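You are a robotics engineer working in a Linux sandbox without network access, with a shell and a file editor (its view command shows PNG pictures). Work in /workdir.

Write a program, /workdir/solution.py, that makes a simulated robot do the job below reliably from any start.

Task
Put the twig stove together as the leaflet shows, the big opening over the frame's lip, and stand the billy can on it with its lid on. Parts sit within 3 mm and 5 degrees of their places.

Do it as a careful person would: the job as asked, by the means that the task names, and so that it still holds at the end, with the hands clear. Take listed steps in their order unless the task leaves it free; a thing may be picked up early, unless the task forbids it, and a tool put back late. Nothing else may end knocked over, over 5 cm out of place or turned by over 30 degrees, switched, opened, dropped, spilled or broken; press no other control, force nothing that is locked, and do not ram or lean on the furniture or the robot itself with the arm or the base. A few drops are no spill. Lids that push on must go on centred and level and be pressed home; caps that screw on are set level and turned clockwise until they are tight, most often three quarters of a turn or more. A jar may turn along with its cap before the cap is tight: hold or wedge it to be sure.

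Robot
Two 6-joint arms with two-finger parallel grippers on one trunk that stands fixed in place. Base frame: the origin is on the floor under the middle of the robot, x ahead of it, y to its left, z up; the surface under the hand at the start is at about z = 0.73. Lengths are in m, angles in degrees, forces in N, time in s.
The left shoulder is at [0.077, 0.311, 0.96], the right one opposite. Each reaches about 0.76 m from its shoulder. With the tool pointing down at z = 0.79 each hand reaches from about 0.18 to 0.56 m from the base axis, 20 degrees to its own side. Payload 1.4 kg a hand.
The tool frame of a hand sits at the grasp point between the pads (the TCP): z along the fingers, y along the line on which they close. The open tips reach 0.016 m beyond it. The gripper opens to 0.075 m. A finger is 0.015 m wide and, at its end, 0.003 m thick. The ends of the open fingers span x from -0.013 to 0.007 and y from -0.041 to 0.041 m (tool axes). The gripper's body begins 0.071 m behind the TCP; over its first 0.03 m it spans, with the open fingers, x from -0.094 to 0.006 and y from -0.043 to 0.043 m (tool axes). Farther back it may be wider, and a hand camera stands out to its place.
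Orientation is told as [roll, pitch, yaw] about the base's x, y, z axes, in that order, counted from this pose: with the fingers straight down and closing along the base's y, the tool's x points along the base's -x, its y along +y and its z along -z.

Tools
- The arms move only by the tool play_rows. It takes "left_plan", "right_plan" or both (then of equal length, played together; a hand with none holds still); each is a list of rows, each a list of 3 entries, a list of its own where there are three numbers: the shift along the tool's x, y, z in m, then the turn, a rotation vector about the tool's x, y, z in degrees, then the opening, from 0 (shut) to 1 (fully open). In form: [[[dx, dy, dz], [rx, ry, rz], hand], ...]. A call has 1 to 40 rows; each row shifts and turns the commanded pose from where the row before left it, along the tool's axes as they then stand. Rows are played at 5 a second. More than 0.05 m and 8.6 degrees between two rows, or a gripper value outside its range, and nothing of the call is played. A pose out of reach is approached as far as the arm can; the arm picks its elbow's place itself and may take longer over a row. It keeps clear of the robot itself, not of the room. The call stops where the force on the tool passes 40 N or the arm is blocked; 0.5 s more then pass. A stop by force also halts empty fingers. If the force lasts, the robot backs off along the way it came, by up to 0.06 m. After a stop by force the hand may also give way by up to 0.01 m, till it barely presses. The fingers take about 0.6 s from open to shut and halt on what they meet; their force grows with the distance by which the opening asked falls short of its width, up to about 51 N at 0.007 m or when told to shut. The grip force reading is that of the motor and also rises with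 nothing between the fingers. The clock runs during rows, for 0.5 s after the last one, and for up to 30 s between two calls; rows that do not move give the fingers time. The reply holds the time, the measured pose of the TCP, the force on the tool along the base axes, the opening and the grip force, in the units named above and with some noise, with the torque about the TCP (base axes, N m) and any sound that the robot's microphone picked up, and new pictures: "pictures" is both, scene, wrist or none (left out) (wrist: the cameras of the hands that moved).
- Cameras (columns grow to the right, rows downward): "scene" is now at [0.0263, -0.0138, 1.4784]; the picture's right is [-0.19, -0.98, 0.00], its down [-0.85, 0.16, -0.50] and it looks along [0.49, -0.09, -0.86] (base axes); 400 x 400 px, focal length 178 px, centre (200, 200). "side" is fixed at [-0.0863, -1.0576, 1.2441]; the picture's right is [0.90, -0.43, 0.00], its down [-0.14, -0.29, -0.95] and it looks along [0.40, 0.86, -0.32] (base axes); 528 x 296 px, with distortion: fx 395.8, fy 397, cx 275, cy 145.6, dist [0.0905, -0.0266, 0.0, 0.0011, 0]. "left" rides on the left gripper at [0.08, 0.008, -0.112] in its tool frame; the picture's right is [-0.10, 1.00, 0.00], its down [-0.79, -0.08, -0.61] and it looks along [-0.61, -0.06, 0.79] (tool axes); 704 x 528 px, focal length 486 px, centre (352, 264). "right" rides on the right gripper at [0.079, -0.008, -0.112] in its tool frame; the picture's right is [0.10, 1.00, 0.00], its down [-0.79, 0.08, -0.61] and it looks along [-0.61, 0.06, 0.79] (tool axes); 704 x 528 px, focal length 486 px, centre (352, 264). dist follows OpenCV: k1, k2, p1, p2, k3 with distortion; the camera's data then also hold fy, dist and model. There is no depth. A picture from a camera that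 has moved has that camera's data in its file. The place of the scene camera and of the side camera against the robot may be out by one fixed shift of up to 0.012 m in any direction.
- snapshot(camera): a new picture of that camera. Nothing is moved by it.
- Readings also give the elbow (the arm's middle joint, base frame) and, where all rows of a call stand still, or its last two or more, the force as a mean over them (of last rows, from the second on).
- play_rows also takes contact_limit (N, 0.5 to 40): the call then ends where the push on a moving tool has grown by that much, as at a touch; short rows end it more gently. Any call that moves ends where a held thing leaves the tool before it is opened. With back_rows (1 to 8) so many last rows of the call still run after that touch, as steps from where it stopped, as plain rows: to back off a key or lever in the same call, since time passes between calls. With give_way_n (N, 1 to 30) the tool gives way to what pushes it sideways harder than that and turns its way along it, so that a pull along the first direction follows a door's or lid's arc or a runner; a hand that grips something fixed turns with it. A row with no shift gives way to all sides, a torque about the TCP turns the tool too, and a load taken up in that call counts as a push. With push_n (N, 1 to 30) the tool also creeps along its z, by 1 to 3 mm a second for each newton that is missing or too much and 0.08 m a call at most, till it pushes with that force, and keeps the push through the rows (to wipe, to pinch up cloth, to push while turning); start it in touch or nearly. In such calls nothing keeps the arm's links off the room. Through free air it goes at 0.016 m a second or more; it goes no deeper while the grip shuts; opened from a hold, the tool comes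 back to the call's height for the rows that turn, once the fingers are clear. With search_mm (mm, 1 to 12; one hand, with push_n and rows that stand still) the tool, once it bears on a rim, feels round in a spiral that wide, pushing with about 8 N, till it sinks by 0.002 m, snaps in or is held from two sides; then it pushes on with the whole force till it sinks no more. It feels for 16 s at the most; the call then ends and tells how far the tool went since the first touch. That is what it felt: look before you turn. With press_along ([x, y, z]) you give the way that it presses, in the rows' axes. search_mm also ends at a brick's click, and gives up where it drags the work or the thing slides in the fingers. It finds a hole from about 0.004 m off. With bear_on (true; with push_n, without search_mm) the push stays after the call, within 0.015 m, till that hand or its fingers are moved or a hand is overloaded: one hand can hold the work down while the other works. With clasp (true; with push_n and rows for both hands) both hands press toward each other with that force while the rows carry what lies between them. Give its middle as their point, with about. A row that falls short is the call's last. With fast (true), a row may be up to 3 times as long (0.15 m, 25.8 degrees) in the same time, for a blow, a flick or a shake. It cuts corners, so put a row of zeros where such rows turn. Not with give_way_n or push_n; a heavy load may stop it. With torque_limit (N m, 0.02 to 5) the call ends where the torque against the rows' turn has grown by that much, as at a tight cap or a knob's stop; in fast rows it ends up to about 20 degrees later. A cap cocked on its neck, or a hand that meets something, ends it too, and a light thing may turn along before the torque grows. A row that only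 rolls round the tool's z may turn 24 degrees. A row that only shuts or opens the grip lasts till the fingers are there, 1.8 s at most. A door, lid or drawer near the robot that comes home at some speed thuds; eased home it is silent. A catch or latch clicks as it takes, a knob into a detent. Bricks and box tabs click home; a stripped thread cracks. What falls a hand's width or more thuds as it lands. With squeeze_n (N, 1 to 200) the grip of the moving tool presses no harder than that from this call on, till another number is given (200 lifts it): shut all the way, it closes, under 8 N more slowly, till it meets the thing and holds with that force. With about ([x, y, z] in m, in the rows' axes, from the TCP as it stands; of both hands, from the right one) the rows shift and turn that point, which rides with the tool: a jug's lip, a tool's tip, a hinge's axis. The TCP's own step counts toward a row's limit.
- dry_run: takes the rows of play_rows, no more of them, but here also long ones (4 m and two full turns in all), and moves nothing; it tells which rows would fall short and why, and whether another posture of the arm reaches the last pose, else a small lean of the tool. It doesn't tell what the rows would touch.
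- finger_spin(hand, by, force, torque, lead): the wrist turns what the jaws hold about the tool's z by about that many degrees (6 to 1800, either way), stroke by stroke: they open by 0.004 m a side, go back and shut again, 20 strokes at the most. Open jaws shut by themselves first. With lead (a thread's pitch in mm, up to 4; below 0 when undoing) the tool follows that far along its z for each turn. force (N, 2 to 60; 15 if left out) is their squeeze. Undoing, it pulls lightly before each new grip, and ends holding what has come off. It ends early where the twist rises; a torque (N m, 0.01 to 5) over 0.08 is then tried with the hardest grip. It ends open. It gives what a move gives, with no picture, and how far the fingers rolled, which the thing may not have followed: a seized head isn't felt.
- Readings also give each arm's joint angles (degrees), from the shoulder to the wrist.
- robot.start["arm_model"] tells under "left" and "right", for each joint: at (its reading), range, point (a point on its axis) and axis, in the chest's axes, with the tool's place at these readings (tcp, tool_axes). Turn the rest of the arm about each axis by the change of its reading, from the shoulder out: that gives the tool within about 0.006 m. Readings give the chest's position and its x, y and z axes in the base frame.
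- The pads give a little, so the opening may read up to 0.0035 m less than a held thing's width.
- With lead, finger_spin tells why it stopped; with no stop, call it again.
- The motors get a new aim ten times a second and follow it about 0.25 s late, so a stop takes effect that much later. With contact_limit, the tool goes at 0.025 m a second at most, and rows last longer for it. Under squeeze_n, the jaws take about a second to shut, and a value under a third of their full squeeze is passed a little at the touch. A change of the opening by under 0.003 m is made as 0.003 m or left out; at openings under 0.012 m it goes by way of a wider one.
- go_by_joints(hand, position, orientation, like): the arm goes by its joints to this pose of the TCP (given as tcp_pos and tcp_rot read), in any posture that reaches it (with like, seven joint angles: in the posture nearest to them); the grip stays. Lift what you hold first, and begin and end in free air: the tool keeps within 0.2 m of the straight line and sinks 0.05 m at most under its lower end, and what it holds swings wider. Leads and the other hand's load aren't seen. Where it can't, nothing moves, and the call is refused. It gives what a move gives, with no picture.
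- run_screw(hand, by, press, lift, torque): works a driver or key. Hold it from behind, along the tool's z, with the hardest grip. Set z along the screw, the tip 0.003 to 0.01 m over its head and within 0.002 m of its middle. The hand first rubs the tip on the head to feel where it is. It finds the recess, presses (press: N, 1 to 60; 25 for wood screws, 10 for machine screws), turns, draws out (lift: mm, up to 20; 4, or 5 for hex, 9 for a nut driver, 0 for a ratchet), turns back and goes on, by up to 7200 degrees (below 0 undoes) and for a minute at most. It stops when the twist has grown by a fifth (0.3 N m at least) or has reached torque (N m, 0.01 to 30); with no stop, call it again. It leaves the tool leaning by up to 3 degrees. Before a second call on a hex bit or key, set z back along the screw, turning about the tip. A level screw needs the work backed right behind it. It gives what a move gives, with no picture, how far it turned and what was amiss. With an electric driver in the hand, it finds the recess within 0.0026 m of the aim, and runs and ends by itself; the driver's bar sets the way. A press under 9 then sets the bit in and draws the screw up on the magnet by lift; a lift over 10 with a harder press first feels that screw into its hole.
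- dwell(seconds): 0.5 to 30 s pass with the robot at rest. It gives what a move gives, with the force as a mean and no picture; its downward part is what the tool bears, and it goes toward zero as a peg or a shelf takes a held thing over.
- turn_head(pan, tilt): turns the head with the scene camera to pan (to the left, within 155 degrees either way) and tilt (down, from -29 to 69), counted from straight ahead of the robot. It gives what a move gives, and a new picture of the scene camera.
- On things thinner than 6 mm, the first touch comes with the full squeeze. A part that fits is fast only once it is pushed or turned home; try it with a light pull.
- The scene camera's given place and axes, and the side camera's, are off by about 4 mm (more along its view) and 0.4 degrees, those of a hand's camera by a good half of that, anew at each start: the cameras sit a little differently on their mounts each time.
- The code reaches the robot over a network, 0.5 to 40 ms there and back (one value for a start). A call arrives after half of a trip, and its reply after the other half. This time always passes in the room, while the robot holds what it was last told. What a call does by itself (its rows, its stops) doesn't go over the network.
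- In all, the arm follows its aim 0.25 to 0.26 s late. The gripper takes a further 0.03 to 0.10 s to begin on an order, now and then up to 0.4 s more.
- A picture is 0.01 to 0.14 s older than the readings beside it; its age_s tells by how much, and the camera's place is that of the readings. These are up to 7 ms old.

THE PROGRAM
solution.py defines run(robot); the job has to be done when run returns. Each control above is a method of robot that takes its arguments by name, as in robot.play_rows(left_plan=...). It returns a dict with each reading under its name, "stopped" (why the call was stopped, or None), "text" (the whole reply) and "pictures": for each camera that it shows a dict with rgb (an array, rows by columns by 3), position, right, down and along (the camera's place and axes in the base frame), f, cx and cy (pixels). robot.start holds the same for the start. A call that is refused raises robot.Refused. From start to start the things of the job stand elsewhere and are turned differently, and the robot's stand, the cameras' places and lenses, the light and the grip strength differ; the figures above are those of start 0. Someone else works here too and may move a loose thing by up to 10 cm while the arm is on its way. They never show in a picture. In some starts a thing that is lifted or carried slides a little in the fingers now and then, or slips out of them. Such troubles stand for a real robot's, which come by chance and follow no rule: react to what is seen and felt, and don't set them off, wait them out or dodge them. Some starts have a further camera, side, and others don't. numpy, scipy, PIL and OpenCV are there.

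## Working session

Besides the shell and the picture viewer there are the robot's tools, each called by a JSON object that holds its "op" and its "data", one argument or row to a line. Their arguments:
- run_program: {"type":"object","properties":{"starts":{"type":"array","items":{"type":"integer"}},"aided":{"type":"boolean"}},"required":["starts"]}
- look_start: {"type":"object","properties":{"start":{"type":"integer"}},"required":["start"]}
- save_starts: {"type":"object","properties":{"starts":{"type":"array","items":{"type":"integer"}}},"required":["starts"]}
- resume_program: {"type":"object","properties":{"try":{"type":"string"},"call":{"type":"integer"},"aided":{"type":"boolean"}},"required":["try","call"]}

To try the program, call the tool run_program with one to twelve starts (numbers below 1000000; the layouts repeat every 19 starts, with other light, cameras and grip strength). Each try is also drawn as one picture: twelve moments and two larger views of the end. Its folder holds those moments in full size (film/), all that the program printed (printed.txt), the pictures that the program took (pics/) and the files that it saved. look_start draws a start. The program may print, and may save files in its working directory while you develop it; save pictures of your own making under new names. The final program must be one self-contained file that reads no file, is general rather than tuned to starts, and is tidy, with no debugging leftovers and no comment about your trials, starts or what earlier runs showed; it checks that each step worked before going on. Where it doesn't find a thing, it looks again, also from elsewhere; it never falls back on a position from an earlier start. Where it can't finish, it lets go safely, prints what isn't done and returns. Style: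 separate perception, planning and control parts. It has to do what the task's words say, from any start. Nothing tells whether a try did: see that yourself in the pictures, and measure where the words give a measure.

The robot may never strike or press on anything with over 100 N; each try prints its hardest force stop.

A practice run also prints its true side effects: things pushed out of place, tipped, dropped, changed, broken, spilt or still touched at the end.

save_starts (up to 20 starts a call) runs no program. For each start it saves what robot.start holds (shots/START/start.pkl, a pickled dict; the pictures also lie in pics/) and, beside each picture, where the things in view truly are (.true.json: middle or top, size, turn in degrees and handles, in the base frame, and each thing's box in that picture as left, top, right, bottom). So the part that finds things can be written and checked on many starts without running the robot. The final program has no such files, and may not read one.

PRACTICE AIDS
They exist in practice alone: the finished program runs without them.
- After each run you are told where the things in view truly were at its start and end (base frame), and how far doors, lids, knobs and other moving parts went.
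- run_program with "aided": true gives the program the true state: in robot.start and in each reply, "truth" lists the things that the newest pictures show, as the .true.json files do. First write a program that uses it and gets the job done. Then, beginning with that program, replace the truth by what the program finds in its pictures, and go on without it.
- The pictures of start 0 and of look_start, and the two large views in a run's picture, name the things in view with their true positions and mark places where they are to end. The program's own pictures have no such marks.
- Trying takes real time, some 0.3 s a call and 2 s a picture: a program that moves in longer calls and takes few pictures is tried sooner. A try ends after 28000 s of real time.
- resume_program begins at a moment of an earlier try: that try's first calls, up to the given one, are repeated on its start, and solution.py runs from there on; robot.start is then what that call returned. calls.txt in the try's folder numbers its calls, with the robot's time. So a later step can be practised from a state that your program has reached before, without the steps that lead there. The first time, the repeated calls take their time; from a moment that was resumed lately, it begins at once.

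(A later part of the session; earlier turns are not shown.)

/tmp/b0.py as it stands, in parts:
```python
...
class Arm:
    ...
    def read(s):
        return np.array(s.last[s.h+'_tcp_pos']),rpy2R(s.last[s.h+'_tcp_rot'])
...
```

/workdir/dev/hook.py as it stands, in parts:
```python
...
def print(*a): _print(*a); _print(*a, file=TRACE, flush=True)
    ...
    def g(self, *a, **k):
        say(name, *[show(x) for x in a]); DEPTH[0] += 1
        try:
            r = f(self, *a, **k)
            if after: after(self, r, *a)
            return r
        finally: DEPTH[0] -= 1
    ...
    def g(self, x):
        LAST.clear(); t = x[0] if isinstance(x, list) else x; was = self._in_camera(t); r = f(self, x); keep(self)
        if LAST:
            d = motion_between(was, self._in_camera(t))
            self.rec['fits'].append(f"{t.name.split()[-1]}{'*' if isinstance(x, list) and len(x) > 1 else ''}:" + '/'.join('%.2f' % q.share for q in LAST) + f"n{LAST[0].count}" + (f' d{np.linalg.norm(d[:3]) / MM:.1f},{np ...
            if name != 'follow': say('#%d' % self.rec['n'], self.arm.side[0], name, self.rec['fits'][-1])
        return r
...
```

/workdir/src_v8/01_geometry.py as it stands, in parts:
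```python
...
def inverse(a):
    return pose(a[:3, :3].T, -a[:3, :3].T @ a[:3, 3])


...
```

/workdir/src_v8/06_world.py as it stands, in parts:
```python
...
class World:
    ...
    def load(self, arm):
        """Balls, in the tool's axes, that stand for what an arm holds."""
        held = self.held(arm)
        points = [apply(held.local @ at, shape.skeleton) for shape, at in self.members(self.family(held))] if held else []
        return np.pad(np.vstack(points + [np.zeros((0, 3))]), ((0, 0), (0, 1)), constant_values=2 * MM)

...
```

```bash
cd /workdir/dev; awk '$1>=700 && $1<=976' ../runs/034_start62/trace.txt | cut -c1-210 | grep -v "^ *[0-9]* *hover"
```

```text
 702   #92 r can:0.76n98 d4.7,5.8 | frame*:0.89n184 d0.9,0.1
 702  place right billy can  at[  0.   0. 128.]
 724   #93 l frame*:0.81n1445 d2.4,0.2 | frame:0.86n370 d1.1,0.1 | can:0.73n285 d3.5,5.2 | lid:0.60/0.60n94 d4.1,0.4 | holder:0.91n57 d1.6,0.3
 724   = err [-1.4  8.4 24.7] [-2.6  0.   3.4] TRUE [-0.8 10.  26. ] yaw 3 tilt 3 [0, 0]
 724   align right billy can frame at[  0.   0. 128.] 1.5
 727    settle 3 moves -> 0.4
 729    #94 l frame*:0.76n1417 d0.3,0.0 | frame:0.84n437 d0.4,0.1 | can:0.85n333 d3.4,0.5 | lid:0.54/0.54n85 d0.5,0.1 | holder:0.89n57 d0.2,0.0
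 730    #95 r can:0.93n164 d3.4,0.4
 730    = err [0.9 3.4 9.2] [ 0.6  0.2 -0.3] TRUE [ 3.   1.9 10. ] yaw 0 tilt 0 [0, 0]
 732    settle 3 moves -> 1.6
 734    #96 l frame*:0.82n1429 d0.1,0.0 | frame:0.88n437 d0.2,0.0 | can:0.85n327 d0.5,0.1 | lid:0.62n90 d0.2,0.0 | holder:0.85n55 d0.1,0.0
 736    #97 r can:0.88n164 d0.1,0.1
 736    = err [ 1.3  0.9 14.3] [ 0.1 -0.2  0.1] TRUE [ 2.5 -0.  15. ] yaw 0 tilt 0 [0, 0]
 740    settle 6 moves -> 1.5
 740   sink from [-0.1  1.4  4.5] to 6:
 740   seat right billy can  at[  0.   0. 128.]
 741    sink from [-0.1  1.4  4.5] to 4: -0.0,-0.7,3.1/0.1
 742    settle 1 moves -> 0.4
 743    #98 l frame*:0.79n1340 d0.0,0.0 | frame:0.89n424 d0.2,0.0 | can:0.82n334 d0.8,0.1 | lid:0.59/0.56n69 d0.2,0.0 | holder:0.94n54 d0.2,0.0
 745    #99 r can:0.90n163 d0.1,0.1
 745    = err [-0.4  0.3  4.4] [-0.2 -0.2 -0.2] TRUE [ 1.3 -0.8  4. ] yaw 0 tilt 1 [0, 0]
 747   bed True [-0.6  0.3  0.3]
 748   #100 l frame*:0.78n1693 d0.3,0.0 | frame:0.89n419 d0.3,0.0 | can:0.84n356 d1.1,0.3 | lid:0.61/0.61n94 d0.2,0.0 | holder:0.96n54 d0.2,0.0
 750   #101 r frame*:0.78n193 d1.3,0.2 | can:0.78n193 d0.6,0.1
 750   = err [ 0.1 -0.3 -0.2] [ 0.2 -0.1 -0.1] TRUE [ 0.3 -0.5  0. ] yaw 0 tilt 0 [0, 7]
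 750  inspect
 757   #102 l frame*:0.81n1589 d0.8,0.1 | frame:0.89n470 d0.2,0.1 | can:0.80n319 d0.6,0.5 | bar:0.81n56 d0.0,0.0 | bar:0.64n53 d1.1,2.5 | rest:0.96n101 d0.6,0.0
 759   #103 r frame*:0.79n1279 d1.1,0.1 | frame:0.91n215 d0.4,0.1 | can:0.89n280 d1.2,0.3 | bar:0.89n111 d0.8,6.4 | bar:0.87n53 d1.4,1.8 | holder:0.95n162 d1.1,0.2
 761   #104 l frame*:0.82n1616 d0.0,0.0 | frame:0.89n471 d0.1,0.0 | can:0.80n319 d0.2,0.0 | bar:0.87n56 d0.0,0.0 | bar:0.66n50 d1.0,0.9 | rest:0.95n101 d0.1,0.0
 764   #105 r frame*:0.86n1291 d0.3,0.0 | frame:0.84n216 d1.0,0.2 | can:0.90n279 d1.0,0.1 | bar:0.90n111 d0.6,0.2 | bar:0.81n54 d0.3,0.2 | holder:0.96n162 d0.2,0.1
 767   #106 r frame*:0.83n1364 d0.7,0.1 | bar:0.92n115 d0.5,0.7 | holder:0.96n120 d0.5,0.1
 772   #107 r frame*:0.84n1324 d0.8,0.1 | bar:0.95n117 d1.0,0.4 | rest:0.98n56 d0.6,0.1
 776   #108 l mark_turn can:0.84n57 (0.1)
 776   = err [ 0.7 -1.1  0.3] [-0.1  0.   0.1] TRUE [ 1.2 -0.8  0.2] yaw 0 tilt 0 
 776   = err [ 0.  -0.2  0.1] [ 0.2 -0.  -0.1] TRUE [-0.   0.1  0. ] yaw 0 tilt 0 
 776   = err [ 0.4 -0.4 -0.1] [-0.   0.1 -0.1] TRUE [ 0.8 -0.4  0. ] yaw 0 tilt 0 
 776   = err [-0.2 -0.1  0.1] [-0. -0. -0.] TRUE [ 0.  -0.1  0. ] yaw 0 tilt 0 
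 776   = err [ 0.2 -0.   0.2] [-0.1  0.2  0.3] TRUE [-0.2  0.   0. ] yaw 0 tilt 0 
 776   = err [-1.2 -0.7 -0.2] [ 0.4 -0.5  0.8] TRUE [-0.5 -0.1  0. ] yaw 0 tilt 0 
 776   = err [ 0.6 -0.4  0.7] [ 0.1 -0.  -0.6] TRUE [ 0.3 -0.5  0. ] yaw 0 tilt 0 [0, 7]
 776  take_off billy can
 777   pick left billy can tilt20
 777    grasp left billy can tilt20
 785     #109 l frame*:0.63n449 d1.7,0.2 | can:0.95n191 d0.7,0.2 | lid:0.71n148 d1.1,0.1
 786     settle 1 moves -> 0.7
 787     #110 l frame*:0.61/0.62n505 d0.6,0.1 | can:0.88n229 d2.0,0.4 | lid:0.72n129 d0.9,0.2
 788     settle 1 moves -> 1.1
 789     arrive True [-0.1  0.2  0.7]
 790     width 4.4
 793    #111 l can:0.78n239 d3.2,3.3 | frame*:0.76n183 d0.8,0.5 | lid:0.76n190 d0.9,0.1
 793  put_back left
 802   sink from [ 1.2  1.1 31. ] to -6: 2.5,1.7,18.7/-4.2 -0.2,-1.0,14.7/-0.2 1.9,1.6,2.7/-4.2 -1.8,-0.5,2.1/3.1 -1.8,-1.6,1.8/10.8
 804  relocate billy can 
 808   #112 l can:0.91n340 d2.7,0.4 | frame*:0.84n655 d0.5,0.0 | lid:0.84n69 d0.8,0.1 | rest:0.87n119 d0.9,0.1
 813   #113 l mark_turn can:0.67n38 (0.0)
 813  pick left pot bar tilt20
 813   grasp left pot bar tilt20
 818    #114 l frame*:0.68n917 d0.3,0.1 | bar:0.85n108 d0.0,0.0 | lid:0.77n121 d0.6,0.1 | can:0.82n211 d0.2,0.1
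 819    settle 1 moves -> 1.3
 821    #115 l frame*:0.72n1019 d0.5,0.1 | bar:0.86n117 d0.0,0.0 | lid:0.80n95 d0.2,0.0 | can:0.80n197 d0.3,0.1
 823    settle 4 moves -> 1.1
 824    arrive True [-1.5  0.7 -0.4]
 825    width 1.5
 829   #116 l bar:0.79n51 d0.0,0.0 | frame*:0.72n963 d1.0,0.2 | lid:0.86n131 d0.8,0.1 | can:0.87n209 d0.2,0.0
 829  place left pot bar  at[  0.  24. 104.]
 839   #117 l frame*:0.72n754 d0.6,0.1 | frame:0.92n119 d0.5,0.0 | bar:0.92n50 d0.0,0.0 | lid:0.82n153 d0.6,0.1 | can:0.77n220 d0.3,0.1
 842   #118 r frame*:0.86n1221 d1.1,0.1 | frame:0.85n335 d0.5,0.0 | bar:0.90n150 d0.1,0.3 | can:0.86n85 d0.6,0.2 | holder:0.95n196 d0.5,0.1 | rest:0.91n96 d0.3,0.0
 842   = err [-1.4  0.4 47.6] [-0.5  0.4 -0.3] TRUE [-1.7  0.7 47. ] yaw 0 tilt 1 
 842   align left pot bar frame at[  0.  24. 104.] 14.0
 845    settle 2 moves -> 0.7
 847    #119 l frame*:0.73n899 d0.2,0.0 | frame:0.89n114 d0.4,0.1 | bar:0.62n50 d0.0,0.0 | lid:0.88n127 d0.1,0.0 | can:0.77n180 d0.0,0.1
 849    #120 r frame*:0.83n1157 d0.0,0.0 | frame:0.85n308 d0.1,0.1 | bar:0.87n151 d0.5,0.2 | can:0.76n88 d0.3,0.0 | holder:0.97n196 d0.2,0.0 | rest:0.93n97 d0.1,0.0
 849    = err [ 0.1 -0.8 25.7] [-0.2 -0.2  0.1] TRUE [-0.  -0.8 25. ] yaw 0 tilt 0 
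 855    settle 6 moves -> 1.4
 858   sink from [ 0.5  1.2 16.5] to 6: 0.7,0.2,9.3/-2.2 -0.5,-0.1,8.7/1.8 -0.4,0.5,3.0/0.1
 858   seat left pot bar  at[  0.  24. 104.]
 859    sink from [-0.4  0.5  3. ] to 3: -0.2,0.0,1.6/0.2
 860    #121 l frame*:0.68n1029 d0.1,0.0 | frame:0.96n109 d0.1,0.0 | bar:0.86n50 d0.0,0.0 | lid:0.83n103 d0.2,0.0 | can:0.81n143 d0.2,0.1
 863    #122 r frame*:0.82n1084 d0.0,0.0 | frame:0.89n290 d0.1,0.0 | bar:0.87n149 d0.3,0.4 | can:0.72n88 d2.8,1.0 | holder:0.97n196 d2.1,0.3 | rest:0.93n98 d0.5,0.0
 863    = err [-0.4 -0.4  1.1] [ 0.4  0.1 -0.2] TRUE [-0.  -0.8  1. ] yaw 0 tilt 0 
 867   bed True [-0.3 -0.1  0.1]
 868   #123 l frame*:0.72n952 d0.4,0.1 | frame:0.85n115 d0.3,0.0 | bar:0.90n114 d0.0,0.0 | lid:0.88n90 d0.4,0.0 | can:0.79n191 d1.5,1.3
 870   #124 r frame*:0.83n1241 d0.1,0.0 | frame:0.88n289 d0.4,0.0 | bar:0.93n157 d0.3,0.6 | can:0.82n90 d4.1,1.3 | holder:0.97n196 d4.7,0.4 | rest:0.94n98 d0.9,0.1
 870   = err [-0.4 -0.3  0.2] [-0.3  0.   0. ] TRUE [-0.  -0.8  0. ] yaw 0 tilt 0 
 870  pick left billy can tilt20
 870   grasp left billy can tilt20
 876    #125 l can:0.92n187 d3.7,0.5 | lid:0.86n148 d2.2,0.4
 877    settle 1 moves -> 1.0
 878    #126 l can:0.87n232 d0.8,0.2 | lid:0.83n96 d0.4,0.1
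 878    arrive True [ 0.5  0.4 -0. ]
 879    width 4.4
 882   #127 l can:0.76n241 d2.4,2.3 | lid:0.84n38 d2.6,0.4
 882  place left billy can  at[  0.   0. 128.]
 894   #128 l frame*:0.79n177 d1.3,0.1 | frame:0.99n81 d0.6,0.0 | can:0.82n239 d0.6,0.3 | lid:0.75n207 d0.1,0.0
 896   #129 r frame*:0.90n1362 d1.5,0.2 | frame:0.93n308 d0.4,0.0 | can:0.92n265 d0.7,0.2 | holder:0.99n159 d0.4,0.0 | rest:0.96n149 d0.2,0.0
 896   = err [-1.6  0.9 33.1] [-0.1  0.1 -0.2] TRUE [-2.3  1.2 33. ] yaw 0 tilt 0 [0, 0]
 896   align left billy can frame at[  0.   0. 128.] 1.5
 900    settle 3 moves -> 0.3
 901    #130 l frame*:0.74n236 d0.5,0.1 | frame:0.94n68 d0.9,0.1 | can:0.80n239 d0.1,0.2 | lid:0.75n208 d0.2,0.0
 903    #131 r frame*:0.87n1273 d0.1,0.0 | frame:0.93n364 d0.1,0.0 | can:0.91n267 d0.5,0.1 | holder:1.00n158 d0.2,0.0 | rest:0.96n149 d0.1,0.0
 903    = err [-0.5  0.2 11.4] [ 0.1 -0.1 -0.1] TRUE [-0.6 -0.3 11. ] yaw 0 tilt 0 [0, 0]
 906    settle 4 moves -> 0.6
 906   sink from [ 0.6 -0.3  5.2] to 6:
 906   seat left billy can  at[  0.   0. 128.]
 907    sink from [ 0.6 -0.3  5.2] to 4: -0.0,0.2,0.5/-2.5
 913    settle 6 moves -> 1.7
 914    #132 l frame*:0.70n280 d0.6,0.1 | frame:0.90n68 d0.6,0.1 | can:0.83n238 d0.3,0.3 | lid:0.81n209 d0.4,0.0
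 916    #133 r frame*:0.89n1195 d0.1,0.0 | frame:0.89n318 d0.4,0.1 | can:0.92n282 d0.8,0.1 | holder:0.98n161 d0.1,0.0 | rest:0.92n149 d0.0,0.0
 916    = err [-0.6 -1.3  0.5] [-0.1  0.2 -0.2] TRUE [-0.9 -1.3  0. ] yaw 0 tilt 0 [0, 0]
 916    sink from [-0.6 -1.3  0.5] to 4:
 921    settle 6 moves -> 0.7
 922    #134 l frame*:0.70n284 d0.2,0.0 | frame:0.94n70 d0.2,0.0 | can:0.84n239 d0.1,0.1 | lid:0.75n209 d0.1,0.0
 924    #135 r frame*:0.88n1233 d0.1,0.0 | frame:0.90n339 d0.1,0.0 | can:0.92n279 d0.4,0.1 | holder:1.00n160 d0.1,0.0 | rest:0.95n149 d0.1,0.0
 924    = err [-0.8 -1.2  3.5] [-0.   0.1  0.1] TRUE [-0.9 -1.3  3. ] yaw 0 tilt 0 [0, 0]
 924    sink from [-0.8 -1.2  3.5] to 4:
 930    settle 6 moves -> 3.1
 931    #136 l frame*:0.73n305 d0.3,0.0 | frame:0.93n99 d0.6,0.1 | can:0.83n239 d0.1,0.1 | lid:0.73n209 d0.3,0.0
 933    #137 r frame*:0.88n1221 d0.0,0.0 | frame:0.90n269 d0.2,0.1 | can:0.92n274 d0.4,0.1 | holder:0.99n158 d0.2,0.0 | rest:0.95n149 d0.0,0.0
 933    = err [-2.1 -2.5  4.8] [-0.4  0.3  0. ] TRUE [-2.1 -2.   4. ] yaw 0 tilt 1 [0, 0]
 934    sink from [-2.1 -2.5  4.8] to 4: 1.4,1.0,1.9/-1.1
 937    settle 3 moves -> 0.6
 938    #138 l frame*:0.68n275 d0.1,0.0 | frame:0.92n65 d0.2,0.0 | can:0.82n239 d0.3,0.3 | lid:0.78n209 d0.3,0.0
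 940    #139 r frame*:0.88n1238 d0.2,0.0 | frame:0.89n337 d0.3,0.0 | can:0.89n277 d0.1,0.1 | holder:0.99n159 d0.2,0.0 | rest:0.97n149 d0.1,0.0
 940    = err [ 0.  -0.7  4.3] [-0.2  0.  -0.2] TRUE [ 0.3 -0.5  4. ] yaw 0 tilt 0 [0, 0]
 942   bed True [ 0.  -0.7  0.4]
 944   #140 l frame*:0.58/0.62n496 d0.4,0.0 | frame:0.56/0.67n49 d0.6,0.1 | can:0.90n220 d1.3,0.3 | lid:0.77n169 d0.2,0.0
 946   #141 r frame*:0.85n1528 d0.1,0.0 | frame:0.89n337 d0.1,0.0 | can:0.89n310 d0.1,0.2 | holder:0.98n162 d0.1,0.0 | rest:0.99n149 d0.1,0.0
 946   = err [0.2 0.4 0.4] [ 0.   0.2 -0.3] TRUE [0.6 0.4 0. ] yaw 0 tilt 0 [2, 10]
 946  inspect
 953   #142 l frame*:0.76n1143 d0.9,0.1 | frame:0.87n354 d0.4,0.1 | can:0.70n199 d0.8,0.8 | bar:0.82n69 d0.0,0.0 | bar:0.89n61 d0.5,2.2 | lid:0.78n186 d0.2,0.0 | holder:1.00n60 d0.5,0.1
 955   #143 r frame*:0.78n1442 d0.5,0.1 | frame:0.93n278 d0.7,0.1 | can:0.91n286 d0.7,0.3 | bar:0.87n97 d0.3,9.1 | bar:0.74n79 d1.5,0.2 | holder:0.90n113 d0.3,0.0 | rest:0.98n124 d0.2,0.0
 957   #144 l frame*:0.78n1153 d0.0,0.0 | frame:0.89n373 d0.1,0.0 | can:0.74n202 d0.3,0.3 | bar:0.91n69 d0.0,0.0 | bar:0.90n60 d0.1,0.1 | lid:0.79n186 d0.0,0.0 | holder:1.00n60 d0.1,0.0
 959   #145 r frame*:0.81n1471 d0.0,0.0 | frame:0.94n295 d0.1,0.0 | can:0.92n286 d0.1,0.1 | bar:0.83n97 d0.1,0.1 | bar:0.69n82 d0.3,0.2 | holder:0.91n112 d0.1,0.0 | rest:0.98n125 d0.1,0.0
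 963   #146 l frame*:0.87n1063 d1.2,0.1 | bar:0.95n116 d0.5,0.6 | holder:1.00n104 d7.1,1.3 | rest:1.00n57 d8.9,1.1
 966   #147 r frame*:0.88n1238 d1.4,0.2 | bar:0.93n117 d0.9,0.2 | holder:0.95n120 d9.4,0.5 | rest:0.96n105 d0.5,0.0
 971   #148 l mark_turn can:0.77n57 (-0.1)
 971   = err [ 0.7 -1.1  0.3] [-0.1 -0.   0.1] TRUE [ 1.2 -0.8  0.2] yaw 0 tilt 0 
 971   = err [ 0.  -0.2  0.1] [ 0.2 -0.  -0.1] TRUE [-1.   0.4  0. ] yaw 0 tilt 0 
 971   = err [ 0.5 -0.4 -0.1] [-0.   0.1 -0.1] TRUE [ 0.8 -0.4  0. ] yaw 0 tilt 0 
 971   = err [-0.2 -0.1  0.1] [-0. -0. -0.] TRUE [0.3 0.9 0. ] yaw 0 tilt 0 
 971   = err [ 0.2 -0.   0.2] [-0.1  0.2  0.3] TRUE [-0.5 -0.9  0. ] yaw 0 tilt 0 
 971   = err [-1.4 -0.7 -1. ] [-1.9 -0.3  0.5] TRUE [-0.5 -0.1  0. ] yaw 0 tilt 2 
 971   = err [-0.1  0.4  0.8] [-0.2 -0.1 -0.7] TRUE [0.6 0.4 0. ] yaw 0 tilt 0 [2, 10]
 971  take_off billy can
 971   pick left billy can tilt20
 971    grasp left billy can tilt20
```

```bash
cd /workdir/dev; awk '($1>=1073 && $1<=1140) || ($1>=1239 && $1<=1316) || ($1>=1622 && $1<=1715)' ../runs/034_start62/trace.txt | cut -c1-210 | grep -v "^ *[0-9]* *hover"; sed -n 112,166p ../src/03_*
```

```text
1073  place left billy can  at[  0.   0. 128.]
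1083   #168 l frame*:0.74n141 d1.8,0.2 | frame:0.99n68 d1.0,0.1 | can:0.79n241 d0.4,0.2 | lid:0.83n203 d0.5,0.1
1085   #169 r frame*:0.88n1185 d0.9,0.1 | frame:0.86n303 d0.3,0.0 | can:0.71n217 d0.4,0.2 | holder:0.94n91 d0.4,0.1 | rest:0.92n110 d0.3,0.0
1085   = err [-1.9  4.1 36. ] [ 0.6 -0.3 -0.3] TRUE [-2.6  4.3 36. ] yaw 0 tilt 1 [0, 0]
1085   align left billy can frame at[  0.   0. 128.] 1.5
1087    settle 2 moves -> 0.9
1088    #170 l frame*:0.74n242 d0.4,0.0 | frame:0.96n66 d1.7,0.2 | can:0.79n240 d0.1,0.1 | lid:0.79n208 d1.2,0.1
1090    #171 r frame*:0.88n1027 d0.1,0.0 | frame:0.87n317 d0.2,0.0 | can:0.78n184 d0.8,0.1 | holder:0.94n91 d0.2,0.0 | rest:0.94n110 d0.2,0.0
1090    = err [-0.3  0.9  9.7] [ 0.2 -0.2 -0.2] TRUE [-0.4  0.7 10. ] yaw 0 tilt 0 [0, 0]
1094    settle 6 moves -> 1.4
1094   sink from [1.3 0.5 5. ] to 6:
1094   seat left billy can  at[  0.   0. 128.]
1095    sink from [1.3 0.5 5. ] to 4: -1.3,-1.0,3.8/0.8
1098    settle 4 moves -> 0.2
1099    #172 l frame*:0.73n280 d0.3,0.0 | frame:0.97n72 d0.3,0.1 | can:0.81n243 d0.2,0.2 | lid:0.75n209 d0.4,0.0
1102    #173 r frame*:0.89n1003 d0.1,0.0 | frame:0.89n315 d0.1,0.0 | can:0.77n177 d0.4,0.2 | holder:0.93n95 d0.1,0.0 | rest:0.92n111 d0.1,0.0
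1102    = err [ 0.2 -1.1  3.1] [-0.2 -0.2 -0. ] TRUE [ 0.1 -1.9  3. ] yaw 1 tilt 0 [0, 0]
1104   bed True [ 0.2 -1.1  0.3]
1106   #174 l frame*:0.60/0.60n470 d0.5,0.1 | frame:0.58/0.64n71 d0.6,0.1 | can:0.93n200 d0.4,0.5 | lid:0.70n182 d0.4,0.0
1107   #175 r frame*:0.86n1239 d0.0,0.0 | frame:0.84n317 d0.1,0.0 | can:0.87n243 d0.4,0.3 | holder:0.94n95 d0.1,0.0 | rest:0.93n111 d0.1,0.0
1107   = err [ 0.2 -1.3  0.3] [ 0.1  0.2 -0.3] TRUE [ 0.1 -1.5  0. ] yaw 0 tilt 0 [0, 0]
1108  inspect
1115   #176 l frame*:0.72n1546 d0.1,0.0 | frame:0.83n385 d0.2,0.1 | can:0.78n315 d0.6,0.2 | bar:0.64n80 d0.0,0.0 | bar:0.59n91 d0.0,0.0 | lid:0.61/0.61n117 d8.4,0.6 | holder:0.89n57 d3.5,0.4 | rest:0.92n88 d0.4
1117   #177 r frame*:0.84n1370 d0.3,0.0 | frame:0.84n288 d0.3,0.0 | can:0.92n269 d0.5,0.0 | bar:0.93n101 d0.3,0.5 | bar:0.91n54 d1.3,2.3 | holder:0.97n52 d0.1,0.0 | rest:0.97n124 d0.0,0.0
1120   #178 l frame*:0.73n1555 d0.9,0.1 | frame:0.83n369 d1.2,0.1 | can:0.82n316 d0.2,0.4 | bar:0.66n80 d0.0,0.0 | bar:0.60n86 d0.0,0.0 | lid:0.60/0.60n118 d0.8,0.1 | holder:0.91n56 d0.1,0.1 | rest:0.94n88 d0.1
1122   #179 r frame*:0.85n1365 d0.0,0.0 | frame:0.85n299 d0.1,0.0 | can:0.90n271 d0.1,0.1 | bar:0.90n101 d0.0,0.0 | bar:0.93n54 d0.1,0.1 | holder:0.95n51 d0.0,0.0 | rest:0.95n124 d0.0,0.0
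1125   #180 r frame*:0.74n1553 d0.2,0.0 | bar:0.47/0.47n112 (-17.0) | holder:0.98n95 d0.1,0.0 | rest:0.88n145 d0.3,0.0
1129   #181 l frame*:0.72n1550 d0.8,0.1 | bar:0.38/0.38n128 (-30.8) | holder:0.98n260 d0.6,0.1 | rest:0.98n41 d0.5,0.1
1136   #182 l mark_turn can:0.63n55 (0.0)
1136   = err [ 0.7 -1.1  0.3] [-0.1 -0.   0.1] TRUE [ 1.2 -0.8  0.2] yaw 0 tilt 0 
1136   = err [ 0.  -0.2  0.1] [ 0.2 -0.  -0.1] TRUE [-1.   0.4  0. ] yaw 0 tilt 0 
1136   = err [ 0.5 -0.4 -0.1] [-0.   0.1 -0.1] TRUE [ 0.8 -0.4  0. ] yaw 0 tilt 0 
1136   = err [-0.2 -0.1  0.1] [-0. -0. -0.] TRUE [0.3 0.9 0. ] yaw 0 tilt 0 
1136   = err [ 0.3 -0.   0.2] [-0.1  0.2  0.3] TRUE [-0.5 -0.9  0. ] yaw 0 tilt 0 
1136   = err [ 0.4 -0.   0.2] [ 0.1 -0.1  0. ] TRUE [ 0.9 -1.   0. ] yaw 0 tilt 0 
1136   = err [ 0.2 -1.3  0.5] [0.1 0.  0. ] TRUE [ 0.1 -1.5  0. ] yaw 0 tilt 0 [0, 0]
1136  take_off billy can
1137   pick left billy can tilt20
1137    grasp left billy can tilt20
1239  place left billy can  at[  0.   0. 128.]
1252   #202 l frame*:0.79n172 d1.3,0.1 | frame:0.95n78 d0.6,0.0 | can:0.78n236 d0.0,2.2 | lid:0.58/0.60n133 d0.5,0.0
1255   #203 r frame*:0.86n1031 d0.6,0.1 | frame:0.90n341 d0.2,0.0 | can:0.76n121 d0.9,0.2 | holder:0.88n46 d0.2,0.0 | rest:0.94n58 d0.2,0.0
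1255   = err [ 0.   2.6 32.6] [ 0.5 -0.4 -2.4] TRUE [ 0.1  3.3 33. ] yaw -2 tilt 1 [0, 13]
1255   align left billy can frame at[  0.   0. 128.] 1.5
1257    settle 1 moves -> 1.1
1259    #204 l frame*:0.73n267 d0.2,0.0 | frame:0.96n93 d0.2,0.0 | can:0.75n235 d0.2,0.1 | lid:0.67n157 d0.9,0.1
1261    #205 r frame*:0.85n980 d0.1,0.0 | frame:0.91n360 d0.1,0.0 | can:0.80n203 d1.1,0.3 | holder:0.89n47 d0.1,0.0 | rest:0.91n58 d0.1,0.0
1261    = err [-0.6  0.1 11.9] [ 0.3 -0.  -0.5] TRUE [-0.4  0.7 12. ] yaw 0 tilt 0 [0, 13]
1265    settle 5 moves -> 0.4
1266   sink from [-0.3 -0.1  5.8] to 6: 0.2,-0.3,2.6/-1.7
1266   seat left billy can  at[  0.   0. 128.]
1266    sink from [ 0.2 -0.3  2.6] to 4:
1268    #206 l frame*:0.72n334 d0.5,0.1 | frame:0.98n80 d0.6,0.1 | can:0.79n236 d0.2,0.0 | lid:0.65n169 d6.0,0.4
1270    #207 r frame*:0.85n931 d0.0,0.0 | frame:0.87n358 d0.2,0.0 | can:0.82n173 d1.2,5.8 | holder:0.96n46 d1.2,0.1 | rest:0.98n58 d0.1,0.0
1270    = err [-0.7 -0.6  3.4] [-0.1 -0.7 -5.7] TRUE [ 1.3 -1.1  3. ] yaw 1 tilt 1 [0, 13]
1270    sink from [-0.7 -0.6  3.4] to 4:
1272    settle 1 moves -> 0.7
1273    #208 l frame*:0.62n322 d1.9,0.2 | frame:0.76n112 d0.5,0.1 | can:0.76n234 d1.9,5.5 | lid:0.65n180 d2.9,0.3
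1276    #209 r frame*:0.86n922 d0.1,0.0 | frame:0.88n359 d0.2,0.1 | can:0.82n185 d1.1,1.5 | holder:0.94n49 d0.5,0.1 | rest:0.98n58 d0.5,0.1
1276    = err [ 3.  -1.9  1.4] [-0.5 -0.5  5.3] TRUE [ 2.9 -1.2  1. ] yaw 6 tilt 0 [0, 13]
1276    sink from [ 3.  -1.9  1.4] to 4:
1282    settle 6 moves -> 2.3
1284    #210 l frame*:0.70n277 d2.6,0.1 | frame:0.85n111 d0.6,0.3 | can:0.77n236 d1.8,1.0 | lid:0.65n168 d1.8,0.2
1287    #211 r frame*:0.86n936 d0.2,0.0 | frame:0.87n358 d0.2,0.0 | can:0.80n179 d0.2,0.2 | holder:0.88n49 d0.2,0.0 | rest:0.97n58 d0.1,0.0
1287    = err [-2.6 -1.1  5.4] [-0.1  0.9  0.1] TRUE [-2.6 -0.2  4. ] yaw 1 tilt 1 [0, 13]
1289    sink from [-2.6 -1.1  5.4] to 4: 0.4,1.9,2.8/-0.2
1294    settle 6 moves -> 2.0
1296    #212 l frame*:0.64n295 d0.3,0.0 | frame:0.96n89 d0.4,0.1 | can:0.75n236 d0.2,0.3 | lid:0.64n169 d0.5,0.1
1299    #213 r frame*:0.86n917 d0.1,0.0 | frame:0.90n358 d0.3,0.1 | can:0.77n176 d0.7,0.1 | holder:0.89n49 d0.2,0.0 | rest:0.93n58 d0.1,0.0
1299    = err [1.3 0.5 1.8] [ 0.3 -0.2 -0.1] TRUE [0.8 1.1 1. ] yaw 1 tilt 1 [0, 13]
1299    sink from [1.3 0.5 1.8] to 4:
1301    settle 1 moves -> 0.6
1303    #214 l frame*:0.67n333 d0.5,0.1 | frame:0.97n78 d0.9,0.1 | can:0.78n236 d0.1,0.1 | lid:0.64n169 d0.7,0.1
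1306    #215 r frame*:0.86n918 d0.0,0.0 | frame:0.89n334 d0.3,0.0 | can:0.88n175 d1.1,1.2 | holder:0.86n49 d0.5,0.0 | rest:0.96n58 d0.2,0.0
1306    = err [ 1.2 -2.2  1.8] [-0.8 -1.1  0.4] TRUE [ 0.4 -0.9  1. ] yaw 1 tilt 0 [0, 13]
1309   bed True [ 1.2 -2.2  0.2]
1311   #216 l frame*:0.63n509 d0.3,0.0 | frame:0.70n96 d0.4,0.1 | can:0.90n219 d0.6,0.7 | lid:0.54/0.54n126 d1.7,0.3
1314   #217 r frame*:0.84n1133 d0.3,0.0 | frame:0.92n358 d0.2,0.0 | can:0.91n216 d0.1,0.8 | holder:0.90n49 d0.4,0.1 | rest:0.97n58 d0.1,0.0
1314   = err [ 1.  -2.2  0.5] [-0.2 -0.3  0.2] TRUE [ 0.4 -0.9  0. ] yaw 1 tilt 0 [0, 13]
1314  pick left billy can tilt20
1314   grasp left billy can tilt20
1623   #278 r frame*:0.86n1067 d0.1,0.0 | frame:0.88n300 d0.1,0.0 | can:0.87n196 d0.6,0.5
1623   = err [-1.3 -1.1  0.6] [-0.1 -0.2 -0.2] TRUE [-0.9 -1.6  0. ] yaw 1 tilt 0 [2, 0]
1623  inspect
1631   #279 l frame*:0.81n1393 d1.6,0.2 | frame:0.79n346 d0.7,0.1 | can:0.82n244 d0.7,1.0 | bar:0.98n50 d1.0,0.4 | bar:0.89n63 d0.0,0.0 | lid:0.75n65 d1.2,0.1 | rest:0.89n113 d0.4,0.0
1633   #280 r frame*:0.80n1586 d1.2,0.1 | frame:0.86n337 d0.6,0.1 | can:0.90n303 d0.7,0.3 | bar:0.86n94 d0.5,0.2 | bar:0.58/0.52n49 d2.3,28.6 | holder:0.93n166 d0.7,0.1
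1636   #281 l frame*:0.79n1301 d0.0,0.0 | frame:0.86n354 d0.1,0.0 | can:0.80n244 d0.1,0.1 | bar:0.98n49 d0.0,0.0 | bar:0.48/0.35n59 d1.9,0.9 | lid:0.72n65 d0.0,0.0 | rest:0.92n115 d0.1,0.0
1639   #282 r frame*:0.79n1616 d0.2,0.1 | frame:0.82n363 d0.5,0.2 | can:0.89n303 d0.3,0.2 | bar:0.90n94 d0.1,0.0 | bar:0.54n50 d0.0,0.0 | holder:0.95n165 d0.2,0.0
1644   #283 r frame*:0.57/0.58n2038 d1.6,0.1 | bar:0.25/0.34n121 (-44.2) | holder:0.98n126 d1.1,0.1 | rest:0.93n98 d0.2,0.0
1651   #284 l frame*:0.65n1685 d0.8,0.1 | bar:0.35/0.42n106 (-30.4) | holder:0.94n98 d5.7,1.4
1655   #285 l mark_turn can:0.79n55 (-0.3)
1655   = err [ 0.7 -1.1  0.3] [-0.1 -0.   0.1] TRUE [ 1.2 -0.8  0.2] yaw 0 tilt 0 
1655   = err [-0.  -0.2  0.1] [ 0.2 -0.  -0.1] TRUE [-0.   0.1  0. ] yaw 0 tilt 0 
1655   = err [ 0.5 -0.4 -0.1] [-0.   0.1 -0.1] TRUE [ 0.8 -0.4  0. ] yaw 0 tilt 0 
1655   = err [-0.2 -0.1  0.1] [-0. -0. -0.] TRUE [ 0.  -0.1  0. ] yaw 0 tilt 0 
1655   = err [ 0.3 -0.1  0.2] [-0.1  0.2  0.3] TRUE [ 0.7 -0.2  0. ] yaw 0 tilt 0 
1655   = err [ 0.  -0.8  0.1] [-0.3  0.   0. ] TRUE [-0.  -0.8  0. ] yaw 0 tilt 0 
1655   = err [-1.2 -1.6  0.6] [-0.2 -0.1  0.3] TRUE [-0.9 -1.6  0. ] yaw 1 tilt 0 [2, 0]
1655  take_off billy can
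1656   pick left billy can tilt20
1656    grasp left billy can tilt20
1663     #286 l frame*:0.60/0.60n450 d0.9,0.1 | can:0.97n184 d0.4,0.2 | lid:0.74n167 d0.9,0.1
1664     settle 2 moves -> 0.4
1665     #287 l frame*:0.59/0.61n534 d0.6,0.1 | can:0.91n231 d0.3,0.1 | lid:0.75n135 d0.1,0.0
1667     arrive True [-0.1  0.1 -0.7]
1668     width 4.1
1670    #288 l can:0.79n239 d2.5,3.9 | frame*:0.78n171 d1.3,0.0 | lid:0.79n197 d2.1,0.2
1671  put_back left
1681   sink from [ 2.1  1.3 29.4] to -6: 0.9,1.5,19.3/-2.1 0.8,0.8,11.2/-2.2 0.3,0.7,2.9/-2.5 0.4,0.3,2.3/4.8 0.1,0.5,1.8/12.4
1683  relocate billy can 
1688   #289 l can:0.95n304 d2.4,0.3 | frame*:0.89n402 d0.2,0.1 | lid:0.90n58 d1.8,0.2 | rest:0.96n79 d0.7,0.1
1691   #290 l mark_turn can:0.92n54 (0.2)
1691  pick left pot bar tilt28
1691   grasp left pot bar tilt28
1696    #291 l frame*:0.60/0.60n984 d1.7,0.2 | bar:0.71n96 d0.0,0.0 | lid:0.91n124 d1.7,0.1 | can:0.79n254 d0.5,0.5
1698    settle 2 moves -> 0.6
1700    #292 l frame*:0.60/0.60n1008 d0.1,0.0 | bar:0.70n112 d0.0,0.0 | lid:0.89n109 d0.3,0.0 | can:0.83n193 d0.4,0.2
1701    arrive True [-1.5  0.7 -0.4]
1703    width 3.3
1705   TRUE move of stove frame [-2.  0.  3.] 104.0
1707   #293 l bar:0.69n56 d0.0,0.0 | frame*:0.60/0.59n822 d4.6,1.0 | lid:0.84n86 d6.1,0.6 | can:0.80n168 d1.4,0.2
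1707  place left pot bar  at[  0. -24. 104.]
1710    TRUE move of stove frame [-3.  2.  1.] 105.0
1713    TRUE move of stove frame [-11.   4.  -4.] 104.0
1713    TRUE move of bar rest [-3.  0.  0.] -93.0
    def skeleton(self):
        """Edge points that lie about 16 mm apart."""
        cells = np.round(self.points / (16 * MM))
        outer_first = np.argsort(-np.linalg.norm(self.points - self.points.mean(0), axis=1))
        return self.points[outer_first[np.unique(cells[outer_first], axis=0, return_index=True)[1]]]


def frame_shape():
    shape = Shape()
    shape.box((-62, 62), (-62, 62), (8, 12))
    for a, b in itertools.product((-1, 1), repeat=2):
        shape.bulk((45 * a, 59 * a), (45 * b, 59 * b), (12, 99))
        for x, y in ((59, 59), (59, 45), (45, 59), (45, 45), (45, 50.6), (45, 53.4), (50.6, 45), (53.4, 45)):
            shape.edges([(a * x, b * y, 14), (a * x, b * y, 96)])
        for z in (12, 100):
            shape.edges([(45 * a, 59 * b, z), (59 * a, 59 * b, z), (59 * a, 45 * b, z)])
    shape.marked_box((-39, 39), (-98, -95), (8, 19.5), turns=4)
    shape.bulk((-39, 39), (-98, -62), (8, 10))
    for x, z in itertools.product((-39, 39), (8, 10)):
        shape.edges([(x, -95, z), (x, -62, z)])
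    return shape


def grate_shape():
    shape = Shape(symmetry=2)
    for y in range(-39, 40, 13):
        shape.box((-49, 49), (y - 4, y + 4), (15, 17.5))
    for x in (-41.5, 41.5):
        shape.box((x - 1.5, x + 1.5), (-49, 49), (0, 15))
    shape.box((-3.1, 3.1), (-13, 13), (17.5, 37.6))
    return shape


def plate_shape(feed):
    shape = Shape(symmetry=2, sheet=True)
    notch = ((-4, 100), (-1.7, 97.5), (-1.7, 92), (1.7, 92), (1.7, 97.5), (4, 100))
    top = [] if feed else [(middle + x, z) for middle in (-24, 24) for x, z in notch]
    for y in (-1, 1):
        shape.edges([(x, y, z) for x, z in [(-49.5, 0), (-49.5, 100), *top, (49.5, 100), (49.5, 0)]], closed=True)
        for x, z in itertools.product(range(-32, 33, 16), (11,) if feed else (11, 78)):
            shape.circle((x, y, z), 3.7, axes=(0, 2))
        for a, b in [((-25, 30), (25, 30)), ((-25, 74), (25, 74)), ((-30, 35), (-30, 69)), ((30, 35), (30, 69))] * feed:
            shape.edges([(a[0], y, a[1]), (b[0], y, b[1])])
    shape.bulk((-49.5, 49.5), (-1, 1), (0, 100))
    return shape


def bar_shape():
    shape = Shape(symmetry=2, sheet=True)
    half = [(55, 0), (58, -6), (64, -6), (64, 24)]
    for y in (-1, 1):
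        shape.edges([(x, y, z) for x, z in half + [(-x, z) for x, z in half[::-1]]], closed=True)
    shape.bulk((-64, 64), (-1, 1), (0, 24))
    return shape
```

```bash
cd /workdir/dev; export OMP_NUM_THREADS=1; cat > t7.py <<'E'
"""can releases: grip azimuth, height, bar tilts before and after"""
from rb import *
import re,os
rows=[]
for run in sorted(os.listdir('/workdir/runs')):
    if run[:3]<sys.argv[1] or not os.path.exists(f'/workdir/runs/{run}/trace.txt') or not os.path.exists(f'/workdir/runs/{run}/log.pkl'): continue
    tr=open(f'/workdir/runs/{run}/trace.txt').read()
    if 'place left billy' not in tr and 'place right billy' not in tr: continue
    L,M=mont.load(run);R={r['n']:r for r in L if 'n' in r}
    for m in re.finditer(r'place (left|right) billy can.*?\n(.*?)\n *\d+  [a-z]',tr,re.S):
        body=m[2]
        if ' bed ' not in body or 'TRUE' not in body: continue
        pre,post=body.split(' bed ')[:2]
        e0=re.findall(r'TRUE \[(.*?)\] yaw (-?\d+) tilt (\d+) \[(.*?)\]',pre);e1=re.findall(r'TRUE \[(.*?)\] yaw (-?\d+) tilt (\d+) \[(.*?)\]',post)
        if not e0 or not e1: continue
        n=int(re.findall(r'#(\d+)',pre)[-1]);r=R[n];fr=r['poses'][0][1];can=[p for nm,p,l in r['poses'] if nm=='billy can'][0]
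        tool=r['tools'][m[1]=='right'];g=(inverse(can)@tool)
        az=np.degrees(np.arctan2(g[1,3],g[0,3]));b=[int(x) for x in e1[-1][3].split(',') if x]
        rows.append((abs((az+90)%180-90),run[-3:],m[1][0],round(az),round(180-np.degrees(np.arccos(g[2,2]))),e0[0][3],'|',e0[-1][0],e0[-1][3],'->',e1[-1][0],e1[-1][3],len(e0),'TIP' if max(b,default=0)>4 else ''))
for x in sorted(rows): print('%2.0f'%x[0],*x[1:])
E
python3 t7.py 020
```

```text
 0 t56 r 180 35 0, 0 |  0.6 -0.1  2.  0, 0 -> 0.7 0.9 0.  0, 2 4 
 1 t18 r -179 42 0, 0 |  1.2 -1.1  0.  1, 0 ->  1.2 -1.1  0.  0, 1 6 
 3 t61 r -177 41 0, 0 | -0.7  0.4  3.  0, 0 ->  0.3 -0.4  0.  0, 0 3 
 4 rt4 r -176 42 0, 0 | 0.4 1.3 2.  0, 0 -> 0.5 2.3 0.  2, 0 4 
 7 t67 r 173 35 0, 0 |  1.2 -0.2  4.  0, 0 ->  1.2 -0.2  0.  0, 0 9 
12 t66 r -168 20 0, 0 | -1.6 -1.   3.  0, 0 -> -1.6 -1.   0.  3, 0 3 
12 t52 l -168 20 0, 0 | -0.8  0.3  5.  0, 0 ->  0.1 -0.7  0.  4, 0 3 
13 t48 l 167 36 0, 0 | -0.6 -1.2  1.  0, 0 -> -0.6 -1.2  0.  1, 0 6 
15 t13 r -165 42 0, 0 | -1.3 -0.5  2.  0, 0 -> -1.3 -0.5  0.  0, 0 5 
19 t70 r 161 28 0, 0 | -0.8 -0.8  2.  0, 0 -> -0.8 -0.8  0.  0, 0 7 
25 t73 r -25 55 0, 0 | 2.5 0.1 3.  0, 0 ->  1.4 -0.8  0.  0, 2 3 
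30 t14 l 150 20 0, 0 |  0.3 -0.5  0.  0, 0 ->  0.3 -0.5  0.  1, 0 6 
33 rt6 r -147 36 0, 10 | 0.6 1.  2.  0, 10 -> 0.6 1.  0.  0, 10 7 TIP
34 t17 r 146 21 0, 0 | 1.1 0.2 2.  0, 0 -> 1.1 0.2 0.  0, 0 6 
35 t47 r -35 35 0, 0 | -2.5  0.4  1.  0, 0 -> -2.5  0.4  0.  1, 2 8 
35 rt6 r -145 36 0, 0 | 0.7 1.1 1.  0, 0 -> 0.7 1.1 0.  1, 0 6 
35 t91 r -145 36 0, 0 |  0.9 -0.7  4.  0, 0 -> -1.  -1.3  0.  0, 0 5 
35 t68 r -145 20 0, 0 | -0.4 -0.5  4.  0, 0 ->  0.5 -0.8  0.  0, 0 3 
36 t51 r -144 27 0, 0 | -0.4 -1.1  3.  0, 0 -> -0.4 -1.1  0.  0, 0 5 
36 rt5 r 144 41 0, 0 |  0.9 -0.   2.  0, 0 ->  0.9 -0.   0.  0, 0 4 
36 rt9 r -36 36 0, 0 | -1.5  0.   1.  0, 0 -> -1.5  0.   0.  0, 0 7 
37 t54 r 143 48 0, 0 |  0.6 -0.4  1.  0, 0 ->  0.6 -0.4  0.  0, 0 6 
37 t51 r -37 36 0, 0 | -0.5 -0.4  5.  0, 0 -> -0.5 -0.4  0.  0, 8 5 TIP
37 t43 r 143 33 0, 0 | 0.8 1.1 1.  0, 0 -> 0.8 1.1 0.  0, 0 5 
37 t62 r 143 49 0, 0 |  1.3 -0.8  4.  0, 0 ->  0.3 -0.5  0.  0, 7 4 TIP
39 rt6 r -141 35 0, 0 | 0.9 0.8 2.  0, 0 -> 0.9 0.8 0.  0, 1 10 
39 t59 r -39 35 0, 0 | -0.8 -0.5  4.  0, 0 -> -0.8 -0.5  0.  0, 0 3 
43 t92 r 43 49 0, 0 | -1.5 -0.6  3.  0, 0 -> -1.5 -0.2  0.  0, 0 7 
43 t49 r -137 25 0, 0 | -0.4  0.4  2.  0, 0 -> -0.4  0.4  0.  0, 0 3 
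44 t57 r 136 21 0, 0 |  0.3 -0.5  2.  0, 0 -> 0.6 0.4 0.  1, 0 6 
45 t48 r 135 41 0, 0 | -1.7  1.8  0.  0, 0 -> -3.1  1.9  0.  0, 0 10 
46 t65 l 134 20 0, 0 | -0. -1.  2. 0, 0 -> -0. -1.  0. 1, 0 3 
54 t45 l -126 21 0, 0 |  0.6 -0.1  0.  0, 0 ->  0.4 -1.1  0.  0, 0 4 
55 t15 r -55 50 0, 0 |  0.2 -1.   3.  0, 0 -> -0.7 -0.5  0.  0, 0 9 
57 t45 l -123 20 0, 0 | 0.7 0.9 0.  0, 0 ->  1.6 -0.2  0.  0, 0 4 
59 t10 r 121 40 0, 0 | -0.3  1.2  1.  0, 0 -> -1.2  0.7  0.  0, 0 8 
62 t16 l 62 43 0, 0 | -0.1 -0.3  2.  0, 0 -> -1.   0.1  0.  0, 1 5 
72 t64 l -108 20 0, 0 | -0.5 -0.   4.  0, 0 -> -0.5 -0.   0.  0, 0 5 
74 t12 r -106 20 0, 0 |  0.1 -0.7  1.  0, 0 ->  0.1 -0.7  0.  0, 0 3 
74 t54 l 106 27 13, 0 | -0.4 -0.5  0.  13, 0 -> -0.4 -0.5  0.  13, 0 4 TIP
74 t50 r -106 20 0, 0 | -0.6 -0.6  2.  0, 0 -> -0.6 -0.6  0.  2, 0 10 
74 t11 r -106 21 0, 0 | -0.4  0.4  0.  0, 0 -> -0.4  0.4  0.  1, 0 6 
74 t67 r 74 34 0, 0 |  0.1 -1.1  3.  0, 0 ->  0.3 -0.1  0.  0, 0 5 
75 t52 r -105 20 0, 0 | 1.2 0.6 0.  0, 0 -> 1.2 0.6 0.  0, 0 10 
75 t67 r 75 33 0, 0 | 0.4 0.9 4.  0, 0 -> 0.4 0.9 0.  0, 0 6 
75 t14 r -105 28 0, 0 |  0.1 -1.5  2.  0, 0 ->  0.8 -2.7  0.  0, 4 10 
75 t46 r -105 43 0, 0 | -2.   0.9  0.  0, 0 -> -2.   0.9  0.  0, 0 9 
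76 rt8 r -104 42 0, 0 | -0.7  0.3  0.  0, 0 -> -0.7  0.3  0.  0, 0 10 
77 t72 r 103 42 0, 0 | 1.7 1.  0.  0, 0 -> 1.7 1.  0.  0, 0 8 
78 t67 l 78 27 13, 13 |  0.1 -1.   2.  13, 13 -> -1.6 -1.   0.  13, 13 7 TIP
79 rt3 l 101 50 0, 0 | -0.3 -0.6  2.  0, 0 -> -0.3 -0.6  0.  0, 2 6 
80 t53 r -100 43 0, 0 |  0.8 -0.4  4.  0, 0 ->  0.9 -2.6  0.  0, 4 9 
80 t53 r -100 43 0, 13 | -0.9 -1.3  2.  0, 13 -> -0.9 -0.9  0.  0, 13 9 TIP
80 t53 r -100 43 0, 0 |  0.8 -0.4  2.  0, 0 -> -0.5  0.   0.  0, 0 5 
81 t53 r -99 44 0, 13 |  0.4 -1.7  2.  0, 13 ->  0.4 -1.7  0.  0, 13 5 TIP
82 t53 r -98 43 0, 0 |  1.7 -0.3  2.  0, 0 -> 1.3 0.6 0.  1, 0 4 
83 rt8 r -83 48 0, 0 |  0.3 -0.   0.  13, 0 ->  0.7 -2.6  0.  11, 3 8 TIP
84 t13 r -84 20 0, 0 | -0.5 -0.3  0.  0, 0 -> -0.5 -0.7  0.  0, 1 3 
84 rt7 r -84 28 0, 0 | -0.6 -0.8  0.  0, 0 -> -0.6 -0.8  0.  0, 0 5 
84 t60 r 84 50 0, 0 | -0.4 -0.3  1.  0, 0 ->  0.9 -0.9  0.  1, 1 4 
84 t63 r -84 28 0, 0 |  0.2 -0.6  4.  0, 0 ->  0.2 -0.6  0.  0, 0 3 
84 t64 r 84 20 0, 0 |  0.5 -1.   3.  0, 0 ->  0.5 -2.   0.  0, 3 4 
85 t55 r 95 20 0, 0 | -0.1  0.4  0.  0, 0 -> -0.1  0.4  0.  0, 0 3 
85 t58 r -95 28 0, 0 | -0.8 -1.1  5.  0, 0 -> -0.3  0.2  0.  1, 0 3 
85 t54 l 85 36 0, 0 | -1.   0.8  1.  0, 0 -> -0.8  2.1  0.  1, 0 4 
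86 rt4 l 86 20 13, 0 | -0.9 -0.9  0.  13, 0 ->  0.1 -1.1  0.  13, 0 4 TIP
86 t67 l 86 28 13, 13 | -0.4 -1.4  2.  13, 13 ->  0.8 -0.6  0.  13, 13 3 TIP
86 t43 l 86 28 0, 0 | -1.6 -0.4  1.  0, 0 -> -0.6 -0.6  0.  1, 0 3 
86 t62 l 86 19 0, 13 |  0.4 -0.9  1.  0, 13 ->  0.4 -0.9  0.  0, 13 6 TIP
86 t45 r 86 19 0, 0 |  0.6 -0.5  1.  0, 0 ->  0.6 -0.5  0.  0, 0 3 
86 t54 l 86 35 0, 0 |  0.3 -1.7  0.  0, 0 ->  0.6 -0.7  0.  0, 0 8 
87 rt4 l 87 20 13, 0 | -1.6  1.2  2.  13, 0 -> -1.6  1.2  0.  13, 3 6 TIP
87 t62 l 87 19 0, 0 |  0.3 -0.5  4.  0, 0 -> 0.6 0.4 0.  2, 10 6 TIP
87 t43 l 87 28 0, 13 | -1.6 -0.4  1.  0, 13 -> -0.6 -0.6  0.  1, 13 3 TIP
87 t62 l 87 20 0, 0 |  0.1 -1.9  3.  0, 0 ->  0.1 -1.5  0.  0, 0 3 
88 t62 l 88 19 0, 0 | -1.6 -0.4  2.  0, 0 -> -0.9 -1.6  0.  2, 0 7 
88 t63 r -88 28 0, 0 | 1.  0.4 3.  0, 0 -> 1.  0.4 0.  0, 0 7 
88 t62 l 88 20 7, 0 | -1.6 -0.4  2.  7, 0 -> -1.6 -0.4  0.  7, 0 4 TIP
89 t62 l 89 20 0, 0 |  0.4 -0.9  2.  0, 0 ->  0.4 -0.9  0.  0, 0 3 
89 rt4 l 89 19 0, 0 | -0.9 -0.9  0.  1, 0 -> -0.9 -0.9  0.  0, 0 3 
89 t43 l 91 26 8, 0 | -0.9 -1.6  0.  13, 0 -> -0.9 -1.6  0.  13, 0 5 TIP
90 t62 l 90 21 0, 13 |  0.4 -0.9  1.  0, 13 ->  0.4 -0.9  0.  0, 13 7 TIP
```

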